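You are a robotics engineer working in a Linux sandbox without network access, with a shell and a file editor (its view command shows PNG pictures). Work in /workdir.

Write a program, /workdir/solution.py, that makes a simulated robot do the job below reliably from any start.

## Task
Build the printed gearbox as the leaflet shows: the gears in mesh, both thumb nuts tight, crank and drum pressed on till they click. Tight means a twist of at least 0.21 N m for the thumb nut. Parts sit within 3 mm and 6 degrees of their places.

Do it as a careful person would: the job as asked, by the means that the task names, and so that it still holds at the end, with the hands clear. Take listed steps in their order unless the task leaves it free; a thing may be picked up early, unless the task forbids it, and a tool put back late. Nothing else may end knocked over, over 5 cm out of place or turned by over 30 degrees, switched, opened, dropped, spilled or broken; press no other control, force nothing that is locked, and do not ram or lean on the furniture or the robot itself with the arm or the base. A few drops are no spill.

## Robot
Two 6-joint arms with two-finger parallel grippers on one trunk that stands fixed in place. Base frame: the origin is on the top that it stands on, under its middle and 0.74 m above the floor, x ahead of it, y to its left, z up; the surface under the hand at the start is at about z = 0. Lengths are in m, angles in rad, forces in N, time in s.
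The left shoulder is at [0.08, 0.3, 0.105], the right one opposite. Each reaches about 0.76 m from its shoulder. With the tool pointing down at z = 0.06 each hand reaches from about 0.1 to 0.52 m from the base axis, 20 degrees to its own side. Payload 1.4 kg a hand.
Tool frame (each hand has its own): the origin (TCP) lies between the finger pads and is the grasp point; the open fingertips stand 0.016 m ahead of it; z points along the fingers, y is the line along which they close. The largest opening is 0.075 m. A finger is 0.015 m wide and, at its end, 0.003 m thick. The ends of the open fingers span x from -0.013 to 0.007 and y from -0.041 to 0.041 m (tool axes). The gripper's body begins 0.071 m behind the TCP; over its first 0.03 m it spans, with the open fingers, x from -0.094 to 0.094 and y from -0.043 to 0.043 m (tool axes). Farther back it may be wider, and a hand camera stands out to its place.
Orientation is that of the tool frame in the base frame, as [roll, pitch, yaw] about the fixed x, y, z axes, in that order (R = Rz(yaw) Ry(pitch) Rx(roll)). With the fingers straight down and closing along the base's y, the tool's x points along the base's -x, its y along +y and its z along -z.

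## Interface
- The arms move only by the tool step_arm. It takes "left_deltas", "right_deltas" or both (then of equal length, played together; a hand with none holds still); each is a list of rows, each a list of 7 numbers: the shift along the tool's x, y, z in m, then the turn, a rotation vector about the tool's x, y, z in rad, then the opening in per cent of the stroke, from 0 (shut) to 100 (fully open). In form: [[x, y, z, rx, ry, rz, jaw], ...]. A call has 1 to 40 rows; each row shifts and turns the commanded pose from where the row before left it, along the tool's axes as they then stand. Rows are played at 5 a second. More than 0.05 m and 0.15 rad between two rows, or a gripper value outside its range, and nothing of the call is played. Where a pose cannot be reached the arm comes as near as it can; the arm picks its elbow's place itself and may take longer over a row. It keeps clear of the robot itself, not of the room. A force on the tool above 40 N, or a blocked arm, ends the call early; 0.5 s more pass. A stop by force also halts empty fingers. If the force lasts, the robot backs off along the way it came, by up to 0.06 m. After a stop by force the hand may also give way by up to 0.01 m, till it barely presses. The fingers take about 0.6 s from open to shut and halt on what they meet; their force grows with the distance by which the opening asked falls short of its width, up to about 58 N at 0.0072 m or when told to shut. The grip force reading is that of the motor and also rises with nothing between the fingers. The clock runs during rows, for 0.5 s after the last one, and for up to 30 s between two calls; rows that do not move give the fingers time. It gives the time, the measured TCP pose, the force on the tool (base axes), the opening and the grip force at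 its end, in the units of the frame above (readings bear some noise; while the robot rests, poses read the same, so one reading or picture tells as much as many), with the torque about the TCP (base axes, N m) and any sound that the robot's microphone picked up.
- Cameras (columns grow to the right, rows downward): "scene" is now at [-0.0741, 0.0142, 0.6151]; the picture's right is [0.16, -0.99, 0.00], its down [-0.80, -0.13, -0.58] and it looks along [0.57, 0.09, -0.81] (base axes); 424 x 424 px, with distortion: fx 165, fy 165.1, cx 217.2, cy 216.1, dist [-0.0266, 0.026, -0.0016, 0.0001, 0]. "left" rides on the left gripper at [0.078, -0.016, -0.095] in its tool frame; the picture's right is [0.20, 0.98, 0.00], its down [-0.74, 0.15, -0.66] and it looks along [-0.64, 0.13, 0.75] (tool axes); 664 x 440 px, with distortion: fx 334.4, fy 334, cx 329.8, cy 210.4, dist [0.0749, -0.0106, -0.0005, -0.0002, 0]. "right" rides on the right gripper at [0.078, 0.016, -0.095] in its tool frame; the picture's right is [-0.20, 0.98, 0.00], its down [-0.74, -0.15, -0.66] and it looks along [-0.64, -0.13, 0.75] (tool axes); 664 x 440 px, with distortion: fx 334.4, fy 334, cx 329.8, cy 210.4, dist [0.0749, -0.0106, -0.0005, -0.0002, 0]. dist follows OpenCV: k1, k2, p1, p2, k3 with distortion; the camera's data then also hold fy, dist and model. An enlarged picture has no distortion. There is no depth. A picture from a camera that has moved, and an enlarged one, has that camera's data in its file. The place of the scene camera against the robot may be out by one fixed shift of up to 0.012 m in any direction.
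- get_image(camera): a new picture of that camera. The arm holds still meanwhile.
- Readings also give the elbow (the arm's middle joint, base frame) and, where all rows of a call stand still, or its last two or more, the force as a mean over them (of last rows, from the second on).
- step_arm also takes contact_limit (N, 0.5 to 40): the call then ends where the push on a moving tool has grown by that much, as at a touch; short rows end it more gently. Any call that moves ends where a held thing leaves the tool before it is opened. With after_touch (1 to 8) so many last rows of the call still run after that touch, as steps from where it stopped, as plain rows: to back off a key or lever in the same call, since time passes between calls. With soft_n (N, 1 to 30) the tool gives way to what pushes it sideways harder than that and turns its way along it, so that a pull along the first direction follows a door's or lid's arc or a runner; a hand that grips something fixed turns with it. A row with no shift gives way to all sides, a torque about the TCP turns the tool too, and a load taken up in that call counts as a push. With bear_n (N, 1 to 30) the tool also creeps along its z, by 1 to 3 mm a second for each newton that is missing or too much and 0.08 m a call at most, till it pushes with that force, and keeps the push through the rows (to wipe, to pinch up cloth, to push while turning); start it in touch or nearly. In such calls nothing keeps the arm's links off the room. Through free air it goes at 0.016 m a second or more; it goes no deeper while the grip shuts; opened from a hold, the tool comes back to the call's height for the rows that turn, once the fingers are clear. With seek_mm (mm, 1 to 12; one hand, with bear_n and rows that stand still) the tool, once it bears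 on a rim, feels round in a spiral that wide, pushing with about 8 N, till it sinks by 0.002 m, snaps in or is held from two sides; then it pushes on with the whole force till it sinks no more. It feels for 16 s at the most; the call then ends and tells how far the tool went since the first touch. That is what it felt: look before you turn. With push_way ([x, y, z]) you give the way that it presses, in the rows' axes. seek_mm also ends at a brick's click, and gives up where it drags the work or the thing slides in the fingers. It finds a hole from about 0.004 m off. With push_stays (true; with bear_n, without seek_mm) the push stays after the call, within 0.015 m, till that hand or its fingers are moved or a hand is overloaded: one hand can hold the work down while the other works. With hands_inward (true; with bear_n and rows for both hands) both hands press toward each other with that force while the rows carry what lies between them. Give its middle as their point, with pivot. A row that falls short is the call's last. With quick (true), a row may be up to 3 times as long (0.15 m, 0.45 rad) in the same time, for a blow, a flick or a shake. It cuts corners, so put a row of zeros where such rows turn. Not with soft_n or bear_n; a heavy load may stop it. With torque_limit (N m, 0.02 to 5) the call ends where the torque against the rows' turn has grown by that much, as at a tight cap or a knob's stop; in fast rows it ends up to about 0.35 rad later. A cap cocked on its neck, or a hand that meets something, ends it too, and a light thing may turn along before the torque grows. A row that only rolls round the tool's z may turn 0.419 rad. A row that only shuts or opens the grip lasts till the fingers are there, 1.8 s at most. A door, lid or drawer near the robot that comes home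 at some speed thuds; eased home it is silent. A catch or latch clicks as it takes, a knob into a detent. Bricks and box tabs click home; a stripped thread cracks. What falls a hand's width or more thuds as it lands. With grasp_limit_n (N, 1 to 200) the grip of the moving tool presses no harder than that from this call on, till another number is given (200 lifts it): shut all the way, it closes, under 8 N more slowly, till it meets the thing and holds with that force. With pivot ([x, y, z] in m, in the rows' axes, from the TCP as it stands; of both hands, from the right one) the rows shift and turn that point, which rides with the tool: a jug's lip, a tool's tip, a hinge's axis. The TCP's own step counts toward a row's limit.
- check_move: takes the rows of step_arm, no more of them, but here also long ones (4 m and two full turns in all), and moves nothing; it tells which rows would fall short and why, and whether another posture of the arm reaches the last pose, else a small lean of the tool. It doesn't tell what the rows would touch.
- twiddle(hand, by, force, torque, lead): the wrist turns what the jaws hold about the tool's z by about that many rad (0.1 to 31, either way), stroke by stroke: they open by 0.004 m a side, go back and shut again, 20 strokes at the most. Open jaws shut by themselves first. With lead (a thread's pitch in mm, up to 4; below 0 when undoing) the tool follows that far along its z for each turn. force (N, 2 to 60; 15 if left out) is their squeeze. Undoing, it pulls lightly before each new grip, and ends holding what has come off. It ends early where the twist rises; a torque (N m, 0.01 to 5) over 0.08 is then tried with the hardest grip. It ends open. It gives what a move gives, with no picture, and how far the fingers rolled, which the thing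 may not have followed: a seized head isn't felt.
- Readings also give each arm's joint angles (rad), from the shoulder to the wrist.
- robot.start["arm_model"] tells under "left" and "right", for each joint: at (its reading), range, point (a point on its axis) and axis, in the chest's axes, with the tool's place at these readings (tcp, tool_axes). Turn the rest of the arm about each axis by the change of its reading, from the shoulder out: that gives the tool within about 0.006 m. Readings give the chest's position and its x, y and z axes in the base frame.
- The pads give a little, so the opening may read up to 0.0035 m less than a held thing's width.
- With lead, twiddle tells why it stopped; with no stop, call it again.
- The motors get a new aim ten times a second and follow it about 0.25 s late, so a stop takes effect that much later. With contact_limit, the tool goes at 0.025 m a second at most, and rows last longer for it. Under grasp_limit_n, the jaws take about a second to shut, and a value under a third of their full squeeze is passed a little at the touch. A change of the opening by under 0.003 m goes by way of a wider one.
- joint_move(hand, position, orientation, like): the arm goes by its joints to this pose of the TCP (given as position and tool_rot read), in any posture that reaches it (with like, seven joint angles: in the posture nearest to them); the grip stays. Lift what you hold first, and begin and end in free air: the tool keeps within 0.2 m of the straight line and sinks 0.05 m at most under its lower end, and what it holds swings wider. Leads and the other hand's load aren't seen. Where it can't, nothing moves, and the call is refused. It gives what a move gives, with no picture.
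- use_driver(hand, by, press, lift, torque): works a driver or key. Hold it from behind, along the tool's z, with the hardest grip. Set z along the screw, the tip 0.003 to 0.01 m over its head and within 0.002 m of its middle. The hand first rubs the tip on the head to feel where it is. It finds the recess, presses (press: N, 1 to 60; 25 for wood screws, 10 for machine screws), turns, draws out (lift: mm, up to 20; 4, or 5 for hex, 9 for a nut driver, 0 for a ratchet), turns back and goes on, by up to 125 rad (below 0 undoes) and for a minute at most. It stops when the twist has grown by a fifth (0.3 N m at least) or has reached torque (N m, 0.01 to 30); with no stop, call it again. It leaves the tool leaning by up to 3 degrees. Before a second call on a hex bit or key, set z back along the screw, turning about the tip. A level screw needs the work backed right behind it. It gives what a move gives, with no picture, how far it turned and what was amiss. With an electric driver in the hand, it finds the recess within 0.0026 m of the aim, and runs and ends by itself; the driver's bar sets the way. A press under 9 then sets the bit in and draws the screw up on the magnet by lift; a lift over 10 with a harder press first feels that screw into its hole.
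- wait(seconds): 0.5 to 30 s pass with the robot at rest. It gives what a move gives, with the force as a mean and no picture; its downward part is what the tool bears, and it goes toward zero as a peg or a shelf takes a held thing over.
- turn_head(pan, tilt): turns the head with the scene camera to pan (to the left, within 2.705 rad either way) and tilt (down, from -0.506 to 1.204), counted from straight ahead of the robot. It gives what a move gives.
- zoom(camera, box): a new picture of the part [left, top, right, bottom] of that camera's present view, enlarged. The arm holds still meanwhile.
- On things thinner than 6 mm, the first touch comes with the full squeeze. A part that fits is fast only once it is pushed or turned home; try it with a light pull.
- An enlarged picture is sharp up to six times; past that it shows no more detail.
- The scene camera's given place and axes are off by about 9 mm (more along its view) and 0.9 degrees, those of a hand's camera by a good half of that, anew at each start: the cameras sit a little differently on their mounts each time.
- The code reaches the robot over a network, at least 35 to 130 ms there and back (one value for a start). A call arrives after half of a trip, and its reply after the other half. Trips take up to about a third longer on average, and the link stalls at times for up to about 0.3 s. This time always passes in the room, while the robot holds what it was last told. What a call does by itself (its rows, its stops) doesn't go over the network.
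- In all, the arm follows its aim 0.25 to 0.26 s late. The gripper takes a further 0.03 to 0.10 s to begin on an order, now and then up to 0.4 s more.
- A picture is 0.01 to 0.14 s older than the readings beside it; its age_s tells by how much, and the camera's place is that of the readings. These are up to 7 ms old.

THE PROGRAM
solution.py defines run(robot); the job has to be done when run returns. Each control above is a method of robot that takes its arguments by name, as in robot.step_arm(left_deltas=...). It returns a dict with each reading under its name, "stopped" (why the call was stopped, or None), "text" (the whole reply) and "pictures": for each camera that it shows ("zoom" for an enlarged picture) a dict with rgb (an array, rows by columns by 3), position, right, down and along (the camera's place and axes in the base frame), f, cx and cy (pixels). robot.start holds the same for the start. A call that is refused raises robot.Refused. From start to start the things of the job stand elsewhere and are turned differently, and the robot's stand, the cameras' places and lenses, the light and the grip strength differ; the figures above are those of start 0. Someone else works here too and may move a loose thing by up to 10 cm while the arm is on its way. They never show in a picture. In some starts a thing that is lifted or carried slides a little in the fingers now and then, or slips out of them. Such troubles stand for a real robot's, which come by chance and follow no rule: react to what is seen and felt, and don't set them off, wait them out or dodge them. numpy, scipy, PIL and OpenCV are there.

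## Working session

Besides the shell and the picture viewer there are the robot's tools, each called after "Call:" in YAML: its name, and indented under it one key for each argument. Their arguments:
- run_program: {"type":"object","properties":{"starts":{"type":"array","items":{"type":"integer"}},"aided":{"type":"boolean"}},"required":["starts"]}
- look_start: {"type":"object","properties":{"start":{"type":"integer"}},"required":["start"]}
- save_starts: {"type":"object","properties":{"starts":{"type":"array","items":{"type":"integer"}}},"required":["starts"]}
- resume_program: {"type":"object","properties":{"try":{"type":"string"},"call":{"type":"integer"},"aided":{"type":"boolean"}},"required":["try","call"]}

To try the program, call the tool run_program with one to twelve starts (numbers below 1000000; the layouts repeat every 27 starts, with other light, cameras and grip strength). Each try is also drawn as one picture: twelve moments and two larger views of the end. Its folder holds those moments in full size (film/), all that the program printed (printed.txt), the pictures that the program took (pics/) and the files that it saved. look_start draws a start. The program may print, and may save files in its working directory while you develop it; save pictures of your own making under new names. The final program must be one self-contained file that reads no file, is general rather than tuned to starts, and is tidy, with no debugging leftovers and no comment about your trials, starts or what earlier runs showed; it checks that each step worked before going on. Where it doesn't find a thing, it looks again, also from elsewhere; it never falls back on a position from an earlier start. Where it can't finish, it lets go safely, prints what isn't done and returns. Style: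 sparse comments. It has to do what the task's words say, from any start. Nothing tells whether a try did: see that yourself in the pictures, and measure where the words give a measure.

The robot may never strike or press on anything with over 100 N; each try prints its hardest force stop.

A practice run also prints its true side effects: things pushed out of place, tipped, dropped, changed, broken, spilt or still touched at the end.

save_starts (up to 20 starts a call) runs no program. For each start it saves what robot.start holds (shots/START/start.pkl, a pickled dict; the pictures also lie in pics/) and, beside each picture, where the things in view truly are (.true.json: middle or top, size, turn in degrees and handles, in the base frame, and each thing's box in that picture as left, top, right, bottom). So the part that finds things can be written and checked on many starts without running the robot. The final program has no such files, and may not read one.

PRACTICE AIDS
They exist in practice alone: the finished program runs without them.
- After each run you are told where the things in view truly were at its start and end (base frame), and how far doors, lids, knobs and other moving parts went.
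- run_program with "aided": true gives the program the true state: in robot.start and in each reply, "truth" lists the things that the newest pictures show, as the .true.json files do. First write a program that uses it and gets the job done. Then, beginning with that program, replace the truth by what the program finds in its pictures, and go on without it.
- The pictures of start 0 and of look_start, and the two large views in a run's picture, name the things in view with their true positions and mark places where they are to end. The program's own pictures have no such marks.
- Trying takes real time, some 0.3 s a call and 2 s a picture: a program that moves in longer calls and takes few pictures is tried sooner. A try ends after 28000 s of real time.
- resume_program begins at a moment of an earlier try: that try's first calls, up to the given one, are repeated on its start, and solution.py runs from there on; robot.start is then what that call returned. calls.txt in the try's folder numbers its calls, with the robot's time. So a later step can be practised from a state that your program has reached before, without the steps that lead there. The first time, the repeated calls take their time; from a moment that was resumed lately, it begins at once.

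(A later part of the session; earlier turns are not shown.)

```bash
cd /workdir && cat src/a_geom.py src/b_vision.py src/c_parts.py
```

```text
"""Builds the printed gearbox. Lengths are in mm, poses are 4 x 4 matrices."""
import re
from itertools import accumulate

import cv2
import numpy as np
from scipy.linalg import eigh
from scipy.spatial import ConvexHull
from scipy.spatial.transform import Rotation

UP = np.array([0., 0., 1.])
DEG = np.pi / 180


def rot(w):
    w = np.asarray(w, float)
    if w.ndim == 1:
        return cv2.Rodrigues(w)[0]
    return Rotation.from_rotvec(w.reshape(-1, 3)).as_matrix().reshape(*w.shape, 3)


def rotvec(R):
    return Rotation.from_matrix(R).as_rotvec()


def pose(p=(0, 0, 0), R=np.eye(3)):
    T = np.zeros(np.broadcast_shapes(np.shape(p)[:-1], R.shape[:-2]) + (4, 4))
    T[..., :3, :3], T[..., :3, 3], T[..., 3, 3] = R, p, 1
    return T


def flat(x, y, z=0., yaw=0.):
    return pose((x, y, z), rot(np.multiply.outer(yaw, UP)))


def inv(T):
    return pose(-T[:3, :3].T @ T[:3, 3], T[:3, :3].T)


def apply(T, X):
    if T.ndim == 2:
        return np.asarray(X, float) @ T[:3, :3].T + T[:3, 3]
    return np.asarray(X, float) @ T[..., :3, :3].swapaxes(-1, -2) + T[..., None, :3, 3]


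def shifted(T, d):
    return pose(T[..., :3, 3] + d, T[..., :3, :3])


def twist(T):
    return np.r_[rotvec(T[:3, :3]), T[:3, 3]]


def untwist(x):
    return pose(x[3:], rot(x[:3]))


def adjoint(T):
    R = T[:3, :3]
    return np.block([[R, 0 * R], [np.cross(T[:3, 3], R.T).T, R]])


def between(A, B, count):
    """Poses on the straight way from A to B, both included."""
    k = np.linspace(0, 1, count)[:, None]
    return pose(A[:3, 3] + k * (B[:3, 3] - A[:3, 3]), A[:3, :3] @ rot(k * rotvec(A[:3, :3].T @ B[:3, :3])))


def unit(v):
    return v / np.maximum(np.linalg.norm(v, axis=-1, keepdims=True), 1e-12)


def wrap(a, period=2 * np.pi):
    return (a + period / 2) % period - period / 2


def yaw_of(T):
    return np.arctan2(T[1, 0], T[0, 0])


def lean_of(T):
    return np.arccos(np.clip(T[2, 2], -1, 1))


def swing(a, b):
    """The smallest rotation that takes the direction a to b."""
    c = np.cross(a, b)
    return rot(unit(c) * np.arctan2(np.linalg.norm(c), a @ b))


def tool_down(yaw, tilt=0.):
    """Fingers down, the camera looking toward yaw; a positive tilt points the fingers that way too."""
    return rot(UP * yaw) @ rot((0, -tilt, 0)) @ np.diag([-1., 1., -1.])


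class Chain:
    """Kinematics of one arm. Joints: turret, shoulder, elbow, wrist pitch, wrist swing, roll."""
    USED = [0, 1, 3, 4, 5, 6]
    SQUARE = np.array([0, 0, 1, 1, 1, 0]) * np.pi / 2

    def __init__(self, model, chest):
        at, self.limits, point, axis = (np.array(model[k], float)[self.USED] for k in ('at', 'range', 'point', 'axis'))
        self.limits[2, 0] = .4
        self.zero, self.points, self.axes = at, point * 1e3 + chest, unit(axis)
        self.tcp = pose(np.array(model['tcp']) * 1e3 + chest, Rotation.from_matrix(np.array(model['tool_axes']).T).as_matrix())
        self.tcp, (self.points, self.axes) = self.forward(self.SQUARE), self.lines(self.SQUARE)
        self.zero, self.sense = self.SQUARE, np.sign(self.axes[0, 2])
        foot, shoulder, elbow, pitch, hinge, roll = self.points
        self.foot = foot[:2]
        self.shoulder = np.array([shoulder[0] - foot[0], shoulder[2]])
        self.upper, self.fore = elbow[2] - shoulder[2], (pitch - elbow)[[0, 2]]
        self.drop = pitch[2] - hinge[2]
        self.wrist = apply(inv(self.tcp), (roll[0], roll[1], hinge[2]))

    def links(self, q):
        """How each link has moved from the square posture."""
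        R = rot(self.axes * (q - self.zero)[..., None])
        turns = np.moveaxis(pose(self.points - (R @ self.points[..., None])[..., 0], R), -3, 0)
        return list(accumulate(turns, np.matmul))

    def forward(self, q):
        return self.links(q)[5] @ self.tcp

    def lines(self, q):
        M = np.array(self.links(q))
        return apply(M, self.points[:, None])[:, 0], (M[:, :3, :3] @ self.axes[..., None])[..., 0]

    def levers(self, q):
        """How much farther out than usual the weight hangs from shoulder, elbow and wrist."""
        slope = q[..., 1] + q[..., 2] - np.pi / 2
        hand = 150 * np.cos(slope + q[..., 3])
        fore = self.fore[0] * np.cos(slope) + self.fore[1] * np.sin(slope) + .6 * hand
        return np.stack([self.upper * np.sin(q[..., 1]) + fore - 350, fore - 250, hand], -1) / 300

    def solve(self, T):
        """Joint angles for one pose or a stack of poses; NaN where the arm is too short."""
        R = T[..., :3, :3]
        w = T[..., :3, 3] + R @ self.wrist
        bearing = np.arctan2(w[..., 1] - self.foot[1], w[..., 0] - self.foot[0])
        c, s = np.cos(bearing), np.sin(bearing)
        out, side = np.stack([c, s, 0 * c], -1), np.stack([-s, c, 0 * c], -1)
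        z = R[..., 2]
        tilt = np.arctan2((z * out).sum(-1), -z[..., 2])
        r = np.hypot(w[..., 0] - self.foot[0], w[..., 1] - self.foot[1]) - self.drop * np.sin(tilt) - self.shoulder[0]
        h = w[..., 2] + self.drop * np.cos(tilt) - self.shoulder[1]
        a, b, d = self.upper, np.hypot(*self.fore), np.hypot(r, h)
        with np.errstate(invalid='ignore'):
            q1 = np.arctan2(r, h) - np.arccos((a * a + d * d - b * b) / (2 * a * d))
            q2 = np.arccos((d * d - a * a - b * b) / (2 * a * b)) + np.arctan2(self.fore[1], self.fore[0])
        hinge = out * np.cos(tilt)[..., None] + UP * np.sin(tilt)[..., None]
        q4 = np.pi / 2 - self.sense * np.arcsin(np.clip((z * side).sum(-1), -1, 1))
        q5 = self.sense * np.arctan2((hinge * R[..., 1]).sum(-1), -(hinge * R[..., 0]).sum(-1))
        return np.stack([self.sense * bearing, q1, q2, np.pi - tilt - q1 - q2, q4, q5], -1)

    def margin(self, q):
        """Distance to the nearest joint limit; negative where the pose is out of reach."""
        return np.nan_to_num(np.minimum(q - self.limits[:, 0], self.limits[:, 1] - q).min(-1), nan=-1.)


# The usual log chroma (R/G, B/G) of the table, and that of each material against it.
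TABLE = (.11, -.23)
HUES = {'grey': (-.11, .21), 'yellow': (.10, -.93), 'brass': (.15, -.58), 'orange': (.58, -.60),
        'green': (-.75, -.30), 'blue': (-.52, .73)}
COLOURS = ['table', 'white', 'black', *HUES]


def ramp(x, low, high):
    return np.clip((x - low) / (high - low), 0, 1)


def sample(image, P):
    P = P.astype(np.float32)
    return cv2.remap(image, P[..., 0], P[..., 1], cv2.INTER_LINEAR, borderMode=cv2.BORDER_REPLICATE)


def camera_of(picture):
    axes = np.array([picture['right'], picture['down'], picture['along']]).T
    return pose(np.array(picture['position']) * 1e3, Rotation.from_matrix(axes).as_matrix())


class View:
    """An undistorted picture, the pose of its camera, and the pixels that are of no use."""

    def __init__(self, picture, table=TABLE):
        self.rgb, self.f, self.centre = picture['rgb'], picture['f'], np.array([picture['cx'], picture['cy']])
        self.camera, self.size = camera_of(picture), np.array(self.rgb.shape[1::-1])
        self.sharp = cv2.GaussianBlur(self.rgb.astype(np.float32), (0, 0), .6)
        log = np.log(cv2.GaussianBlur(self.sharp, (0, 0), .8) + 4)
        chroma, level = log[..., [0, 2]] - log[..., 1:2], log.mean(2)
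        self.table = np.array(table, np.float32)
        few = chroma[::5, ::5].reshape(-1, 2)
        for width in (.08, .06, .05, .05):
            near = np.linalg.norm(few - self.table, axis=1) < width
            if near.mean() > .08:
                self.table = few[near].mean(0)
        self.chroma, self.maps = chroma - self.table, {}
        weight = self.colour('table')
        mean = float((weight * level).sum() / weight.sum()) if weight.mean() > .02 else 4.5
        for blur in (14, 4):
            small = [cv2.GaussianBlur(cv2.resize(a, None, fx=.125, fy=.125, interpolation=cv2.INTER_AREA), (0, 0), blur)
                     for a in (weight * level, weight)]
            self.level = level - cv2.resize((small[0] + .02 * mean) / (small[1] + .02), tuple(map(int, self.size)))
            weight = weight * (self.level > -.45)
        self.blind = np.zeros(self.rgb.shape[:2], np.uint8)

    def colour(self, name):
        """How well each pixel matches a material, from 0 to 1."""
        if name not in self.maps:
            if name == 'table':
                p = ramp(np.linalg.norm(self.chroma, axis=2), .16, .09)
            elif name == 'white':
                along = self.chroma @ unit(np.float32(HUES['grey']))
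                p = ramp(along, .05, .12) * ramp(np.linalg.norm(self.chroma - np.float32(HUES['grey']), axis=2), .3, .22) * ramp(self.level, -.9, -.6)
            elif name == 'black':
                p = ramp(np.linalg.norm(self.chroma - np.float32(HUES['grey']) * .7, axis=2), .45, .3) * ramp(self.level - .2 * (1 - self.colour('table')), -.45, -.75)
            else:
                hue = np.float32(HUES[name])
                along = self.chroma @ unit(hue)
                across = np.abs(self.chroma @ unit(hue[::-1] * np.float32([1, -1])))
                size = np.linalg.norm(hue)
                p = ramp(along, .3 * size, .65 * size) * ramp(across - .3 * along, .12, .04)
                if name == 'grey':
                    p = p * ramp(along, .6, .45)
            self.maps[name] = p.astype(np.float32)
        return self.maps[name]

    def project(self, X):
        return X[..., :2] / np.maximum(X[..., 2:], 5) * self.f + self.centre

    def pixel(self, X):
        return self.project(apply(inv(self.camera), X))

    def ground(self, P, z=0.):
        """Where the rays through the pixels P meet the height z."""
        P = np.asarray(P, float)
        rays = np.concatenate([(P - self.centre) / self.f, np.ones_like(P[..., :1])], -1) @ self.camera[:3, :3].T
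        return self.camera[:3, 3] + rays * (z - self.camera[2, 3]) / np.minimum(rays[..., 2:], -1e-3)

    def paint(self, mask, hulls, T, value=1):
        M = inv(self.camera) @ T
        for vertices in hulls:
            X = apply(M, vertices)
            if X[:, 2].max() > 20:
                P = np.round(np.clip(self.project(X), -2e4, 2e4) * 16).astype(np.int32)
                cv2.fillConvexPoly(mask, cv2.convexHull(P), value, shift=4)
        return mask

    def hide(self, hulls, T, margin):
        """Marks what stands in the way as blind, with a margin in pixels."""
        mask = self.paint(np.zeros_like(self.blind), hulls, T)
        self.blind |= cv2.distanceTransform(1 - mask, cv2.DIST_L2, 3) <= margin

    def hide_balls(self, centres, radii):
        for X, r in zip(apply(inv(self.camera), centres), radii):
            if X[2] > r:
                cv2.circle(self.blind, np.round(self.project(X)).astype(int).tolist(), int(r * self.f * np.linalg.norm(X) / X[2] ** 2), 1, -1)

    def usable(self, P, border=3):
        inside = ((P > border) & (P < self.size - 1 - border)).all(-1)
        x, y = np.moveaxis(np.clip(np.round(P), 0, self.size - 1).astype(int), -1, 0)
        return inside & (self.blind[y, x] == 0)


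class Shape:
    """Convex solids (vertices, colour, whether their creases show; None for one that only hides others)
    and flat outlines (points, colour within)."""

    def __init__(self, solids, outlines=()):
        self.solids, self.outlines = list(solids), list(outlines)
        self.hulls = [np.array(s[0], float) for s in self.solids]
        self.colours = np.array([COLOURS.index(s[1]) if s[1] else -1 for s in self.solids])
        edges, planes = [], []
        for vertices, colour, (_, _, creases) in zip(self.hulls, self.colours, self.solids):
            hull = ConvexHull(vertices)
            planes.append(hull.equations[np.unique(hull.equations.round(3), axis=0, return_index=True)[1]])
            i, k = np.nonzero(hull.neighbors > np.arange(len(hull.neighbors))[:, None])
            n1, n2 = hull.equations[i, :3], hull.equations[hull.neighbors[i, k], :3]
            a, b = vertices[hull.simplices[i, (k + 1) % 3]], vertices[hull.simplices[i, (k + 2) % 3]]
            bend = (n1 * n2).sum(1)
            edges.append(np.c_[a, b, n1, n2, bool(creases) & (bend < .5), np.full(len(a), colour), np.zeros(len(a))][(bend < .99999) & (creases is not None)])
        for points, colour in self.outlines:
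            a = np.array(points, float)
            b = np.roll(a, -1, 0)
            out = unit(np.cross(b - a, UP))
            edges.append(np.c_[a, b, UP + 0 * a, out, np.zeros(len(a)), np.full(len(a), COLOURS.index(colour) if colour else -1), np.ones(len(a))])
        self.edges = np.vstack(edges)
        self.planes, self.first = np.vstack(planes).astype(np.float32), np.cumsum([0] + [len(p) for p in planes[:-1]])
        self.vertices = np.vstack(self.hulls)
        self.middle = (self.vertices.min(0) + self.vertices.max(0)) / 2
        self.radius = np.linalg.norm(self.vertices - self.middle, axis=1).max()
        ways = np.array([(np.cos(a), np.sin(a), z) for a in np.arange(12) * np.pi / 6 for z in (-2, 2)])
        self.outermost = self.vertices[np.unique((self.vertices @ ways.T).argmax(0))]

    def placed(self, T):
        return Shape([(apply(T, v), *rest) for v, *rest in self.solids], [(apply(T, v), c) for v, c in self.outlines])

    def __add__(self, other):
        return Shape(self.solids + other.solids, self.outlines + other.outlines)

    def crossing(self, X, eye, shrink):
        """Where each ray from the eye (0) through X (1) enters each solid; infinite for a miss."""
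        start = (self.planes[:, :3] @ eye + self.planes[:, 3] + shrink).astype(np.float32)
        slope = (X - eye).astype(np.float32) @ self.planes[:, :3].T
        t = -start / np.where(np.abs(slope) < 1e-9, 1e-9, slope)
        enter = np.maximum.reduceat(np.where(slope < 0, t, -np.inf), self.first, axis=1)
        leave = np.minimum.reduceat(np.where(slope < 0, np.inf, t), self.first, axis=1)
        return np.where(enter < leave, enter, np.inf)

    def marks(self, view, T, spacing):
        """Points on the visible edges, their outward normals across the line of sight, and the colour
        within wherever the edge parts it from another one (else -1)."""
        M = inv(view.camera) @ T
        eye, e = inv(M)[:3, 3], self.edges
        front = [((eye - e[:, :3]) * e[:, k:k + 3]).sum(1) > 0 for k in (6, 9)]
        rim = np.where(e[:, 14] > 0, front[0], front[0] != front[1])
        keep = rim | (front[0] & front[1] & (e[:, 12] > 0))
        e, rim = e[keep], rim[keep]
        ends = [apply(M, e[:, k:k + 3]) for k in (0, 3)]
        depth = np.maximum(np.maximum(ends[0][:, 2], ends[1][:, 2]), 60)
        length = np.linalg.norm(np.cross(e[:, 3:6] - e[:, :3], unit(e[:, :3] - eye)), axis=1) * view.f / depth
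        run = np.r_[0, np.cumsum(length)]
        at = np.interp(np.arange(spacing / 2, run[-1], spacing), run, np.arange(len(run)))
        i = at.astype(int)
        e, rim = e[i], rim[i]
        X = e[:, :3] + (e[:, 3:6] - e[:, :3]) * (at - i)[:, None]
        keep = view.usable(view.project(apply(M, X))) & (apply(M, X)[:, 2] > 30)
        e, rim, X = e[keep], rim[keep], X[keep]
        N = unit(np.cross(e[:, 3:6] - e[:, :3], X - eye))
        N *= np.where((N * (e[:, 9:12] + e[:, 6:9] * (1 - e[:, 14:]))).sum(1) < 0, -1, 1)[:, None]
        keep = self.crossing(X + .1 * N, eye, .08).min(1, initial=np.inf) > 1
        e, rim, X, N = e[keep], rim[keep], X[keep], N[keep]
        behind = self.crossing(X + .7 * N, eye, 0)
        same = np.isfinite(behind).any(1) & (self.colours[behind.argmin(1)] == e[:, 13])
        return X, N, np.where(rim & (~same | (e[:, 14] > 0)), e[:, 13], -1).astype(int)


def find_edges(view, P, n, colour, reach, by_colour):
    """Looks along the normals n from the pixels P for the best edge; gives its offset and its weight."""
    step = max(.5, reach / 16)
    lag = 2 if by_colour else 1
    pad = 6
    k = step * np.arange(-np.ceil(reach / step) - pad, np.ceil(reach / step) + pad + 1)
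    Q = P[:, None] + n[:, None] * k[:, None]
    side = n[:, None, ::-1] * [1, -1] * 1.5
    strip = (sample(view.sharp, Q) + sample(view.sharp, Q + side) + sample(view.sharp, Q - side)) / 3
    ahead = lambda a, d: a[:, pad + d:a.shape[1] - pad + d]
    change = ahead(strip, lag) - ahead(strip, -lag)
    grey = change.mean(2, keepdims=True)
    strength = np.sqrt(grey[..., 0] ** 2 + 1.5 * ((change - grey) ** 2).sum(2))
    light = (ahead(strip, 4) + ahead(strip, -4)).mean(2) / 2 + 20
    score = np.tanh(strength / light / .25)
    for c in set(colour) - {-1}:
        p = sample(view.colour(COLOURS[c]), Q[colour == c])
        drop = np.clip((ahead(p, -6) + ahead(p, -3) - ahead(p, 3) - ahead(p, 6)) / 2, 0, 1)
        score[colour == c] = drop * (.3 + score[colour == c]) if by_colour else (.25 + drop) * score[colour == c] * 1.5
    if by_colour:
        score[colour < 0] = 0
    k = k[pad:-pad]
    rank = score * (1 + 1e-3 * strength) * np.exp(-.5 * (k / (.8 * reach)) ** 2) * ahead(view.usable(Q), 0)
    if not by_colour:
        rank[:, 1:-1] *= (strength[:, 1:-1] >= strength[:, :-2]) & (strength[:, 1:-1] >= strength[:, 2:])
    j, i = 1 + rank[:, 1:-1].argmax(1), np.arange(len(P))
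    a, b, c = (strength[i, j + d] for d in (-1, 0, 1))
    offset = k[j] + step * np.clip(.5 * (a - c) / np.minimum(a - 2 * b + c, -1e-6), -.5, .5)
    return offset, np.minimum(2 * score[i, j], 1) * (rank[i, j] > 0)


class Fit:
    """The pose of a shape in a view, found from a guess by its edges.

    The guess is trusted to sigma: turns about the shape's x, y, z (degrees), then shifts along them.
    reach is how far off, in pixels, the guess may lie."""

    def __init__(self, view, shape, guess, sigma, reach, start=None, spacing=5):
        self.T, self.share, self.count, self.support, self.cover = guess if start is None else start, 0., 0, 0., np.eye(6) * 1e6
        prior = np.diag(1 / (np.array(sigma) * np.repeat([DEG, 1], 3)) ** 2)
        reaches = [r for r in reach * .62 ** np.arange(12) if r > 3.5] + [3.5, 3, 2.5]
        made = np.inf
        for reach in reaches:
            if reach < made * .45 or reach == 3:
                X, N, colour = shape.marks(view, self.T, spacing * (2 if reach > 8 else 1))
                made = reach
            if len(X) < 12:
                self.share = 0.
                return
            M = inv(view.camera) @ self.T
            P = view.project(apply(M, X))
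            n = unit(view.project(apply(M, X + .1 * N)) - P)
            offset, weight = find_edges(view, P, n, colour, reach, reach > 8)
            Q = P + n * offset[:, None]
            for scale in np.array([.6, .35, .2, .2]) * reach:
                M = inv(view.camera) @ self.T
                Y = apply(M, X)
                miss = ((Q - view.project(Y)) * n).sum(1)
                push = (np.c_[n, -(n * Y[:, :2]).sum(1) / Y[:, 2]] * view.f / Y[:, 2:]) @ M[:3, :3]
                J = np.c_[np.cross(X, push), push]
                w = weight / (1 + (miss / scale) ** 2) ** 2 / scale ** 2 * min(.5, 40 / len(X))
                H = J.T @ (J * w[:, None]) + prior
                d = np.linalg.solve(H, J.T @ (w * miss) + prior @ twist(inv(self.T) @ guess))
                self.T = self.T @ untwist(d)
        good = weight * (np.abs(miss) < 1.2)
        outer = colour >= 0 if (colour >= 0).sum() > 10 else colour < 99
        self.all = good.mean()  #DEV
        self.share, self.count, self.cover = good[outer].mean(), good.sum(), np.linalg.inv(H)
        borne, offered = (J.T @ (J * w[:, None]) for w in (good, np.ones(len(J))))
        self.support = eigh(borne + 20 * prior, offered + 40 * prior, eigvals_only=True)[0]
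        self.X, self.miss, self.weight, self.colour, self.Q, self.n, self.M = X, miss, weight, colour, Q, n, inv(view.camera) @ self.T  #DEV

    def spread(self, point):
        """The standard error of a point of the shape."""
        J = np.c_[np.cross(np.eye(3), point).T, np.eye(3)]
        return np.sqrt(np.linalg.eigvalsh(J @ self.cover @ J.T).max())


def match(view, shape, T, colour, radius):
    """Slides the silhouette at T over the picture by up to radius pixels; gives the scores and their pixels."""
    P = view.pixel(apply(T, shape.vertices))
    span = np.ptp(P, axis=0)
    zoom = min(1., 36 / span.min(), 160 / span.max())
    rim = int(np.clip(.16 * span.min() * zoom, 2, 6))
    corner, play = P.min(0) - (rim + 1) / zoom, int(radius * zoom) + 1
    size = (span * zoom + 2 * rim + 4).astype(int)

    def stencil(hulls):
        mask = np.zeros(size[::-1], np.uint8)
        for hull in hulls:
            cv2.fillConvexPoly(mask, cv2.convexHull(np.round((view.pixel(apply(T, hull)) - corner) * zoom * 16).astype(np.int32)), 1, shift=4)
        return mask

    def contrast(image, inner, outer):
        warp = lambda a: cv2.warpAffine(a, np.c_[np.eye(2) * zoom, play - corner * zoom], tuple(map(int, size + 2 * play)))
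        seen = warp(1 - view.blind.astype(np.float32))
        image = warp(cv2.blur(image, (int(1 / zoom) | 1,) * 2)) * seen
        mean = lambda a, mask: cv2.matchTemplate(a, (mask / max(mask.sum(), 1)).astype(np.float32), cv2.TM_CCORR)
        return np.subtract(*[mean(image, mask) / np.maximum(mean(seen, mask), .6) for mask in (inner, outer)])

    mask = stencil(shape.hulls)
    scores = contrast(view.colour(colour), mask, cv2.dilate(mask, cv2.getStructuringElement(cv2.MORPH_ELLIPSE, (2 * rim + 1,) * 2)) - mask)
    if colour == 'white' and T[2, 2] > .9:
        # A white tube hardly stands out from the table, but its bore does from its top.
        bore = shape.outlines[0][0]
        face, hole = stencil([bore * (1.5, 1.5, 1)]) - stencil([bore]), stencil([bore * (.7, .7, 1)])
        scores = np.sqrt(np.clip(scores, 0, 1) * np.clip(contrast(view.level, face, hole) / .55, 0, 1))
    shift = (np.stack(np.meshgrid(*[np.arange(2 * play + 1)] * 2), -1) - play) / zoom
    return scores, view.pixel(apply(T, shape.middle)) + shift


def circle(r, z, x=0., y=0., n=40):
    a = np.arange(n) * 2 * np.pi / n
    return np.c_[x + r * np.cos(a), y + r * np.sin(a), np.full(n, z)]


def rod(r, z0, z1, c0=0., c1=0., x=0., y=0., n=40):
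    """A cylinder with the chamfers c0 and c1."""
    return np.vstack([circle(a, z, x, y, n) for a, z in ((r - c0, z0), (r, z0 + c0), (r, z1 - c1), (r - c1, z1))])


def box(xs, ys, zs):
    return np.array([(x, y, z) for x in xs for y in ys for z in zs], float)


def slab(x, y, z, c0=.5, c1=.5):
    return np.vstack([box((c - x, x - c), (c - y, y - c), [h]) for c, h in ((c0, 0), (0, c0), (0, z - c1), (c1, z))])


def teeth(count, sections, z, phase=0.):
    """Sections of a tooth: radius, half width, half height."""
    one = np.vstack([box([r], (-w, w), (z - h, z + h)) for r, w, h in sections])
    return [apply(flat(0, 0, 0, phase + k * 2 * np.pi / count), one) for k in range(count)]


def wheel(z):
    return [rod(21.8, z, z + 10, .3, .3)] + teeth(20, [(21.3, 2.1, 3.3), (24.4, 1.8, 3.4), (27.4, .6, 3.5), (21.3, .3, 5), (25, .3, 4.4)], z + 5)


def pinion(z, phase=0.):
    return teeth(10, [(9, 1.3, 4.4), (12.3, 1.7, 4.1), (14.85, .5, 4.2), (9, .3, 5), (12.6, .3, 4.8)], z + 5, phase)


def solid(colour, hulls, holes=()):
    return Shape([(v, colour, False) for v in hulls], [(h, None) for h in holes])


PINS = dict(zip('ABCD', [(38.1 * (k - 1.5), 0.) for k in range(4)]))
POSTS = {'threaded 1': (-105.15, -17.), 'plain 1': (-105.15, 17.), 'plain 2': (105.15, -17.), 'threaded 2': (105.15, 17.)}
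SPOTS = {**PINS, **POSTS}
TOPS = {'A': 42, 'B': 54, 'C': 54, 'D': 42, 'threaded 1': 66, 'threaded 2': 66, 'plain 1': 54, 'plain 2': 54}
LABELS = [(np.array([(x0, -43, 12), (x0 + 44, -43, 12), (x0 + 44, -32, 12), (x0, -32, 12)]), c)
          for x0, c in ((-79.15, 'orange'), (35.15, 'green'))]
BASE_LINES = LABELS + [(box((-124.8, 124.8), (-44.8, 44.8), [11.85])[[0, 2, 3, 1]], None)]

SHAPES = {
    'base': Shape([(slab(125, 45, 12, 1.7), 'grey', False)] + [(rod(4, 11, TOPS[k], 0, 1, *SPOTS[k], 24), None, False) for k in SPOTS], BASE_LINES),
    'cover': Shape([(slab(118, 28, 8), 'grey', True)], [(circle(8.6 if k in 'AD' else 4.6, 8, *SPOTS[k]), None) for k in SPOTS]),
    'pillar': solid('white', [rod(8, 0, 34, .5, .5)], [circle(4.75, 34)]),
    'long spacer': solid('black', [rod(8, 0, 22, .5, .5)], [circle(4.6, 22)]),
    'short spacer': solid('yellow', [rod(8, 0, 11, .5, .5)], [circle(4.75, 11)]),
    'thumb nut': solid('brass', [rod(13.25, 4.7, 14), rod(8, 0, 8)] + teeth(18, [(13.05, 1.7, 4.65), (14, .6, 4.65)], 9.35), [circle(4.35, 14)]),
    'winding drum': solid('green', [rod(20, 0, 3, .5, .5), rod(20, 15, 18, .5, .5), rod(14, 1, 17)], [circle(5.2, 18)]),
    'crank': solid('orange', [rod(11, 0, 12, .6, .6), rod(7, 0, 30, .5, 2, 28), box((8, 28), (-6.8, 6.8), (.5, 7.5))], [circle(5.2, 12)]),
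    'input pinion': solid('orange', [rod(9.45, 0, 10, .3, .3), rod(8, 9, 44.5, 0, .5), rod(4.8, 40, 56, 0, 1.3)] + pinion(0)),
    'output gear': solid('green', wheel(0) + [rod(8, 9, 22.2, 0, .6), rod(4.8, 20, 34, 0, 1.3)]),
    'double gear': solid('blue', wheel(0) + [rod(9.45, 9, 22, 0, .4)] + pinion(11.2, 9 * DEG), [circle(4.3, 22)]),
}


def fingers(gap):
    tip = np.vstack([box((-2.9, 7), (.45, 2.2), [16]), box((-33.2, 7.7), (.75, 9.65), [-25])])
    root = np.vstack([box((-14.5, 7.2), (.75, .9), [2]), box((-58.3, 8.3), (2.65, 24.1), (-55.2, -75))])
    return [(v + (0, gap / 2, 0)) * (1, side, 1) for v in (tip, root) for side in (1, -1)]


PALM = box((-95, 12), (-56, 56), (-68, -90))


def hand_balls(gap, eye):
    """Balls (x, y, z, radius) over the fingers and around the gripper's body and its camera."""
    balls = []
    for z, back, thick, r in ((16, -5, 2.5, 0), (11, -9, 3.5, 0), (5, -14, 4.5, 0), (-2, -20, 6, 0), (-10, -27, 7.5, .5),
                              (-19, -36, 10, 1), (-29, -46, 13.5, 2), (-41, -60, 19, 4), (-55, -76, 24, 6)):
        xs = np.linspace(back, 7.5, min(int((7.5 - back) / 7) + 2, 7))
        balls += [(x, side * (gap / 2 + y), z, r) for x in xs for y in (.5, thick) for side in (1, -1)]
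    balls += [(x, y, -78, 20) for x in (-84, -56, -28, 0) for y in (-42, -14, 14, 42)]
    balls += [(-44, 0, -108, 38), (-44, 0, -140, 38), (*eye, 24), (50, eye[1], -100, 15), (25, eye[1], -100, 15)]
    return np.array(balls)
```

```bash
cd /workdir && cat src/d_arm.py src/e_find.py
```

```text
class Stopped(Exception):
    """A move ended before its goal."""


class Calibration:
    """A Kalman filter over what the readings leave out. For each arm: the camera's mount, six joint offsets
    and three sags. Then the scene camera's mount, and the turn and place of the gearbox base."""
    BASE = slice(36, 39)

    def __init__(self):
        arm = np.r_[[.5 * DEG] * 3, 3.5, 3.5, 4.5, np.array([2.5] * 6 + [1.3, 1.3, 1.]) * DEG]
        self.x, self.cover = np.zeros(39), np.diag(np.r_[arm, arm, [.8 * DEG] * 3, 7, 7, 10, 0, 0, 0] ** 2)

    @property
    def base(self):
        yaw, x, y = self.x[self.BASE]
        return flat(x, y, 0, yaw)

    def set_base(self, T):
        self.x[self.BASE], self.cover[self.BASE], self.cover[:, self.BASE] = (yaw_of(T), *T[:2, 3]), 0, 0
        self.loosen_base(10, 40)

    def loosen_base(self, degrees, mm):
        self.cover[self.BASE, self.BASE] += np.diag([degrees * DEG, mm, mm]) ** 2

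    def update(self, H, miss, noise):
        S = H @ self.cover @ H.T
        surprise = miss @ np.linalg.solve(S + noise, miss) / len(miss)
        gain = np.linalg.solve(S + noise * max(1, surprise / 3), H @ self.cover).T
        self.x += gain @ miss
        self.cover -= gain @ H @ self.cover
        self.cover = (self.cover + self.cover.T) / 2


class Camera:
    """A camera whose true pose is learnt from what it sees."""

    def __init__(self, robot, name, calibration, states):
        self.robot, self.name, self.calibration, self.states = robot, name, calibration, states
        self.lens, self.table = robot.start['pictures'][name], TABLE

    @property
    def slip(self):
        return untwist(self.calibration.x[self.states[:6]])

    def zoom(self, point, span):
        """The whole picture, or span mm around a point."""
        lens, size = self.lens, np.array(self.lens['rgb'].shape[1::-1])
        corner, extent = np.zeros(2), size
        if point is not None:
            X = apply(inv(self.camera), point)
            ray = X[:2] / max(X[2], 20)
            extent = size * np.clip(2 * span * lens['f'] / max(X[2], 20) / size[1], 1 / 6, 1)
            middle = ray * (1 + lens['dist'][0] * min(ray @ ray, 1)) * lens['f'] + (lens['cx'], lens['cy'])
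            corner = np.clip(middle - extent / 2, 0, size - extent)
        return self.robot.zoom(camera=self.name, box=[float(v) for v in (*corner, *(corner + extent))])

    def twists(self):
        """How the camera moves in the room with each state of the calibration."""
        G = np.zeros((6, len(self.calibration.x)))
        G[:, self.states[:6]] = adjoint(self.camera)
        return G

    def effects(self, T, is_base):
        """How something at T seems to move, along its own axes, with each state of the calibration."""
        H = -adjoint(inv(T)) @ self.twists()
        if is_base:
            H[2, -3], H[3:5, -2:] = 1, T[:2, :2].T
        return H

    def doubt(self, T, is_base=False):
        H = self.effects(T, is_base)
        return np.sqrt(np.diag(H @ self.calibration.cover @ H.T)) / np.repeat([DEG, 1], 3)

    def learn(self, view, fit, is_base=False):
        """Takes in the sight of the base, or of something upright on the table; gives its pose after that."""
        expected = self.calibration.base if is_base else flat(*fit.T[:2, 3], 0, yaw_of(fit.T))
        H = self.effects(expected, is_base)
        play = H[:, self.states[6:12]] * .13 * DEG
        use = np.arange(6) if is_base else np.array([0, 1, 5])
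        noise = fit.cover * (1 if is_base else 4) + play @ play.T + np.diag([.1 * DEG] * 3 + [.4] * 3) ** 2
        self.calibration.update(H[use], twist(inv(expected) @ fit.T)[use], noise[np.ix_(use, use)])
        seen = inv(view.camera) @ fit.T
        view.camera = self.camera
        return view.camera @ seen


class Head(Camera):
    def __init__(self, robot, calibration):
        super().__init__(robot, 'scene', calibration, np.arange(30, 36))
        self.mount = camera_of(self.lens)

    @property
    def camera(self):
        return self.mount @ self.slip

    def look(self, point=None, span=0.):
        view = View(self.zoom(point, span)['pictures']['zoom'], self.table)
        self.mount, view.camera = view.camera, view.camera @ self.slip
        if point is None:
            self.table = view.table
        return view


class Arm(Camera):
    """One arm and its camera. Its poses and joint angles are the true ones, as far as they are known."""
    PLAY = np.array([.14, 0, 0, 0, .14, 0]) * DEG
    LAG = np.array([.08, .25, .2, .4, .5, .55]) * DEG + PLAY

    def __init__(self, robot, hand, calibration):
        super().__init__(robot, hand, calibration, np.arange(15) + (0 if hand == 'left' else 15))
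        self.chain = Chain(robot.start['arm_model'][hand], np.array(robot.start['chest position']) * 1e3)
        self.angles, self.slack, self.bias, self.lag = np.zeros((4, 6))
        self.read(robot.start)
        self.command, self.opening = self.reading, 75.
        self.mount = inv(self.reading) @ camera_of(self.lens)
        self.held, self.adrift = None, False
        self.limbs = self.cover_limbs()

    def cover_limbs(self):
        """Balls (x, y, z, radius) around the upper arm, the forearm and the wrist in the square posture."""
        _, shoulder, elbow, pitch, hinge, roll = self.chain.points
        axis = np.array([roll[0], roll[1], hinge[2]])
        runs = [[(shoulder + 60 * UP, elbow, 6, 44)], [(elbow + 50 * UP, pitch, 7, 42)], [(pitch - 40 * UP, axis, 2, 38), (axis, axis + (76, 0, 0), 4, 40)]]
        return [np.vstack([np.c_[np.linspace(a, b, n), np.full(n, r)] for a, b, n, r in link]) for link in runs]

    def balls(self, q, gap=None):
        """Centres and radii of balls around the arm: as it is, with its load, or else empty and open by gap."""
        M, hand = self.chain.links(q), hand_balls(gap or self.gap, self.mount[:3, 3])
        if self.held and gap is None:
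            corners = SHAPES[self.held.kind].outermost
            hand = np.vstack([hand, np.c_[apply(self.held.T, corners), np.ones(len(corners))]])
        parts = [(M[5] @ self.chain.tcp, hand), *zip(M[1:4], self.limbs)]
        return np.concatenate([apply(T, b[:, :3]) for T, b in parts], -2), np.concatenate([b[:, 3] for _, b in parts])

    def read(self, reply):
        get = lambda name: np.array(reply[f'{self.name}_{name}'])
        self.note(pose(get('position') * 1e3, Rotation.from_euler('xyz', get('tool_rot')).as_matrix()), get('joint angles')[Chain.USED])
        self.gap, self.force, self.torque = get('finger_gap') * 1e3, get('wrist_force'), get('torque')
        return reply

    def note(self, reading, angles):
        self.reading, finer = reading, self.chain.solve(reading)
        self.turn_motors(finer if np.abs(finer - angles).max() < .05 else angles)

    def turn_motors(self, angles):
        self.slack, self.angles = np.clip(self.slack + self.angles - angles, -self.PLAY, self.PLAY), angles

    def error(self, q):
        x = self.calibration.x[self.states[6:]]
        error = x[:6] + 0 * q
        error[..., 1:4] += x[6:9] * self.chain.levers(q)
        return error

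    @property
    def q(self):
        return self.angles + self.error(self.angles) + self.slack

    @property
    def T(self):
        return self.chain.forward(self.q)

    @property
    def eye(self):
        """The camera in the tool's frame."""
        return self.mount @ self.slip

    @property
    def camera(self):
        return self.T @ self.eye

    def margin(self, q):
        return self.chain.margin(q - self.error(q))

    def rows(self, poses):
        """The rows for these poses, rounded as the robot takes them, and where they end."""
        rows, end = [], self.command
        for T in poses:
            turn, shift = np.round(twist(inv(end) @ T).reshape(2, 3) / [[1], [1e3]], 4)
            rows.append([*map(float, shift), *map(float, turn), float(np.clip(self.opening / .75, 0, 100))])
            end = end @ pose(shift * 1e3, rot(turn))
        return rows, end

    def play(self, poses, **options):
        rows, self.command = self.rows(poses)
        reply = self.read(self.robot.step_arm(**{self.name + '_deltas': rows}, **options))
        if reply['stopped'] or 'out of reach' in reply['text']:
            self.command, self.adrift = self.reading, True
            raise Stopped(reply['stopped'] or 'out of reach')
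        return reply

    def follow(self, path, speed=35., free=True, **options):
        """Runs through the joint angles of path, gently at both ends, making up for the joints' friction."""
        path = np.vstack([self.q, path])
        path = np.vstack([np.linspace(a, b, 8, endpoint=False) for a, b in zip(path, path[1:])] + [path[-1]])
        T = self.chain.forward(path)
        turn = np.linalg.norm(rotvec(T[:-1, :3, :3].swapaxes(1, 2) @ T[1:, :3, :3]), axis=1)
        run = np.r_[0, np.cumsum(np.maximum(np.linalg.norm(np.diff(T[:, :3, 3], axis=0), axis=1) / speed, turn / .11) + 1e-9)]
        count = int(run[-1] + 2) if run[-1] < 2 else int(run[-1] + 3.3)
        pace = np.minimum(.33 * np.minimum(np.arange(count) + 1, count - np.arange(count)), 1)
        goals = np.stack([np.interp(np.cumsum(pace) / pace.sum() * run[-1], run, q) for q in path.T], 1)
        motors, aims = goals - self.error(goals - self.error(goals)), []
        for step, motor in zip(np.diff(goals, axis=0, prepend=path[:1]), motors):
            self.lag = np.clip(self.lag + 8 * step, -self.LAG, self.LAG)
            aims.append(np.clip(motor + self.lag + self.bias, self.chain.limits[:, 0] + .004, self.chain.limits[:, 1] - .004))
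        poses = self.bridged(list(self.chain.forward(np.array(aims + aims[-1:] * (speed < 20)))))
        for motor in motors[:-2]:
            self.turn_motors(motor)
        for k in range(0, len(poses), 40):
            reply = self.play(poses[k:k + 40], **options)
        DEV.setdefault('moves', []).append((self.name, path[0], path[-1], self.q, aims[-1] - self.angles, self.lag, self.bias, free, speed, self.gap))  #DEV
        if free:
            self.bias = np.clip(self.bias + .5 * (path[-1] - self.q), -3 * DEG, 3 * DEG)
        return reply

    def bridged(self, poses):
        """Fills in rows wherever one would be too long."""
        filled = []
        for A, B in zip([self.command, *poses], poses):
            step = twist(inv(A) @ B)
            filled += list(between(A, B, int(max(np.linalg.norm(step[:3]) / .148, np.linalg.norm(step[3:]) / 49)) + 2)[1:])
        return filled

    def line(self, *poses, **options):
        """Straight moves through the poses."""
        way = [between(A, B, int(np.linalg.norm(twist(inv(A) @ B) * np.repeat([200, 1], 3)) / 12) + 2)[1:] for A, B in zip([self.T, *poses], poses)]
        path = self.chain.solve(np.concatenate(way))
        if self.margin(path).min() < -.02:
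            raise Stopped('out of reach')
        return self.follow(path, **options)

    def settle(self, T, point=(0, 0, 0), tolerance=.8, tries=4):
        """Nudges the tool till one of its points is over where it would be at T."""
        for _ in range(tries):
            miss = apply(T, point) - apply(self.T, point)
            if np.hypot(*miss[:2]) < tolerance and abs(miss[2]) < 2.5:
                break
            self.line(T, speed=15)

    def bear(self, force, **options):
        """Lets the tool creep straight down till it pushes with this force."""
        reply = self.play([self.command] * 2, bear_n=force, push_way=list(map(float, -self.T[2, :3])), **options)
        self.reckon()
        return reply

    def reckon(self):
        """Guesses the commanded pose from the readings."""
        self.command, self.adrift = shifted(self.chain.forward(self.angles + self.lag + self.bias), -UP * max(self.force[2], 0) / 3), True

    def regain(self):
        """Tells the arm its pose outright after the robot has shifted the commanded one by itself."""
        if self.adrift:
            angles = np.insert(self.angles, 2, 0.)
            self.read(self.robot.joint_move(hand=self.name, position=list(map(float, self.command[:3, 3] / 1e3)), like=list(map(float, angles)),
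                                            orientation=list(map(float, Rotation.from_matrix(self.command[:3, :3]).as_euler('xyz')))))
            self.adrift = False

    def grip(self, opening):
        self.opening, self.held = opening, None
        self.play([self.command])

    def look(self, point=None, span=0.):
        view = View(self.zoom(point, span)['pictures']['zoom'], self.table)
        self.note(view.camera @ inv(self.mount), self.angles)
        if point is None:
            self.table = view.table
        view.camera = self.camera
        doubt = np.sqrt(np.diag(self.calibration.cover)[self.states[3:5]].max())
        view.hide(fingers(self.gap) + [PALM], self.T, view.f / 115 * (.3 + doubt))
        return view

    def twists(self):
        points, axes = self.chain.lines(self.q)
        joints = np.c_[axes, np.cross(points, axes)].T
        G = super().twists()
        G[:, self.states[6:]] = np.c_[joints, joints[:, 1:4] * self.chain.levers(self.angles)]
        return G

    def find_fingers(self, view):
        """Fixes the camera's mount by the outline of the open fingers."""
        blind, view.blind = view.blind, 0 * view.blind
        view.hide([PALM], self.T, 25)
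        shape = Shape([(v, 'black', False) for v in fingers(self.gap)])
        fit = max((Fit(view, shape, self.T, (.5, .5, .5, 4, 4, 4), reach) for reach in (24, 12)), key=lambda f: f.count)
        view.blind = blind
        if fit.share < .5:
            return False
        H = np.zeros((6, len(self.calibration.x)))
        H[:, self.states[:6]] = -adjoint(self.eye)
        self.calibration.update(H, twist(inv(self.T) @ fit.T), fit.cover + np.diag([.5 * DEG] * 3 + [.7, .4, 1.2]) ** 2)
        view.camera = self.camera
        return True


COLOUR = {kind: COLOURS[shape.colours[0]] for kind, shape in SHAPES.items()}
SILHOUETTES = {**SHAPES, 'base': solid('grey', [slab(125, 45, 12)])}
# The turn after which a part looks the same again; 0 for a round one.
PERIOD = {'base': 360, 'cover': 180, 'crank': 360, 'thumb nut': 20, 'input pinion': 36, 'output gear': 18, 'double gear': 36}
TURNS = {'base': np.arange(0, 180, 6), 'cover': np.arange(0, 180, 5), 'crank': np.arange(0, 360, 20)}


def glimpse(view, kind, guesses, radius):
    """The best silhouette within radius mm of any of the guessed poses: its score and its pose."""
    shape, best = SILHOUETTES[kind], (0., guesses[0])
    for T in guesses:
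        middle = apply(T, shape.middle)
        depth = apply(inv(view.camera), middle)[2]
        if depth < shape.radius * .5 + 50:
            continue
        scores, pixels = match(view, shape, T, COLOUR[kind], radius * view.f / depth)
        at = np.unravel_index(scores.argmax(), scores.shape)
        if scores[at] > best[0]:
            best = scores[at], shifted(T, view.ground(pixels[at], middle[2]) - middle)
    return best


def glimpses(view, kind, allowed, rest=np.eye(4), turns=None):
    """Scores and poses of all that looks like this kind, wherever allowed(points) holds."""
    shape = SILHOUETTES[kind]
    height = apply(rest, shape.middle)[2]
    rows, columns = np.nonzero(((view.colour(COLOUR[kind]) > .6) & (view.blind == 0))[::2, ::2])
    points = view.ground(2. * np.c_[columns, rows], height)
    points = points[allowed(points)]
    step = max(40, shape.radius * .7)
    cells, counts = np.unique(np.round(points[:, :2] / step), axis=0, return_counts=True)
    found = []
    for (x, y), count in zip(cells * step, counts):
        scale = view.f / apply(inv(view.camera), (x, y, 0))[2]
        if count * 4 < .25 * (min(shape.radius, 60) * scale) ** 2:
            continue
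        yaws = np.array(TURNS.get(kind, [0]) if turns is None else turns) * DEG
        guesses = flat(x, y, 0, yaws) @ pose(-apply(rest, shape.middle) * (1, 1, 0)) @ rest
        score, T = glimpse(view, kind, guesses, step * .7)
        if score > .2:
            score, T = glimpse(view, kind, [T], 6)
        if score > .3 and allowed(apply(T, shape.middle)[None])[0]:
            found.append((score, T))
    return found


def middle_of(kind, T):
    return apply(T, SHAPES[kind].middle)


def distinct(sights):
    """Of sights (score, kind, pose, ...) at one place, the best."""
    kept = []
    for sight in sorted(sights, key=lambda s: -s[0]):
        room = lambda s: min(np.ptp(SHAPES[s[1]].vertices[:, 1]) / 2, 28)
        if all(np.hypot(*(middle_of(*sight[1:3]) - middle_of(*s[1:3]))[:2]) > room(sight) + room(s) for s in kept):
            kept.append(sight)
    return kept


def locate(view, kind, T, sigma, reach=2.5, shape=None):
    """The best fit near T, tried at several turns of a toothed part; reach is in mm."""
    spins = {'double gear': 6, 'input pinion': 3, 'output gear': 3, 'thumb nut': 2}.get(kind, 1) if sigma[2] > 5 else 1
    reach = max(6., reach * view.f / max(apply(inv(view.camera), middle_of(kind, T))[2], 50))
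    guesses = [T @ flat(0, 0, 0, k / spins * PERIOD.get(kind, 0) * DEG) for k in range(spins)]
    return max((Fit(view, shape or SHAPES[kind], guess, sigma, reach) for guess in guesses), key=lambda fit: fit.count)


def fit_plate(view, shape, guess, sigma):
    """The fit of a long flat thing, which easily takes one of its edges for another: it is begun from many places."""
    scale = view.f / max(apply(inv(view.camera), guess[:3, 3])[2], 170)
    reach = float(np.clip(2 * max(sigma[3:]) * scale, 7, 70))
    starts = [guess @ flat(u, 0) for u in ((0, 14, -14, 28, -28) if reach > 20 else (0,))]
    fit = max((Fit(view, shape, guess, sigma, reach, start) for start in starts), key=lambda fit: fit.count)
    for step in (3.5, 7, 3.5)[:3 if reach > 20 else 1]:
        rivals = [Fit(view, shape, guess, sigma, 1.4 * step, fit.T @ pose(shift)) for shift in np.vstack([np.eye(3), -np.eye(3)]) * step]
        fit = max([fit, *rivals], key=lambda fit: fit.count)
    return fit


def upright(T):
    return flat(*T[:3, 3], yaw_of(T))


def label_score(view, T):
    """How well the base's two labels show their colours where T puts them."""
    seen = []
    for corners, colour in LABELS:
        P = view.pixel(apply(T, np.linspace(corners[[0, 3]].mean(0), corners[1:3].mean(0), 12)[1:-1]))
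        seen += list(sample(view.colour(colour), P[None])[0][view.usable(P)])
    return np.mean(seen) if len(seen) > 4 else np.nan


def find_base(view, allowed):
    """The fit of the base in a view from afar, or None."""
    for _, _, T in distinct([(score, 'base', T) for score, T in glimpses(view, 'base', allowed) if score > .35]):
        for turn in (0, np.pi):
            fit = locate(view, 'base', T @ flat(0, 0, 0, turn), (1.2, 1.2, 4, 10, 10, 10), 12)
            if fit.share > .6 and fit.support > .3 and label_score(view, fit.T) > .4:
                return fit


def find_parts(view, kinds, allowed):
    """Sights (quality, kind, pose) of upright parts."""
    sights = []
    for kind in kinds:
        for score, _, T in distinct([(score, kind, T) for score, T in glimpses(view, kind, allowed) if score > .45]):
            fit = locate(view, kind, T, (1, 1, 10, 5, 5, 2), 8 if kind == 'cover' else 5)
            sights.append((score * fit.share, kind, flat(*fit.T[:2, 3], 0, yaw_of(fit.T))))
    return [sight for sight in sights if sight[0] > .25]
```

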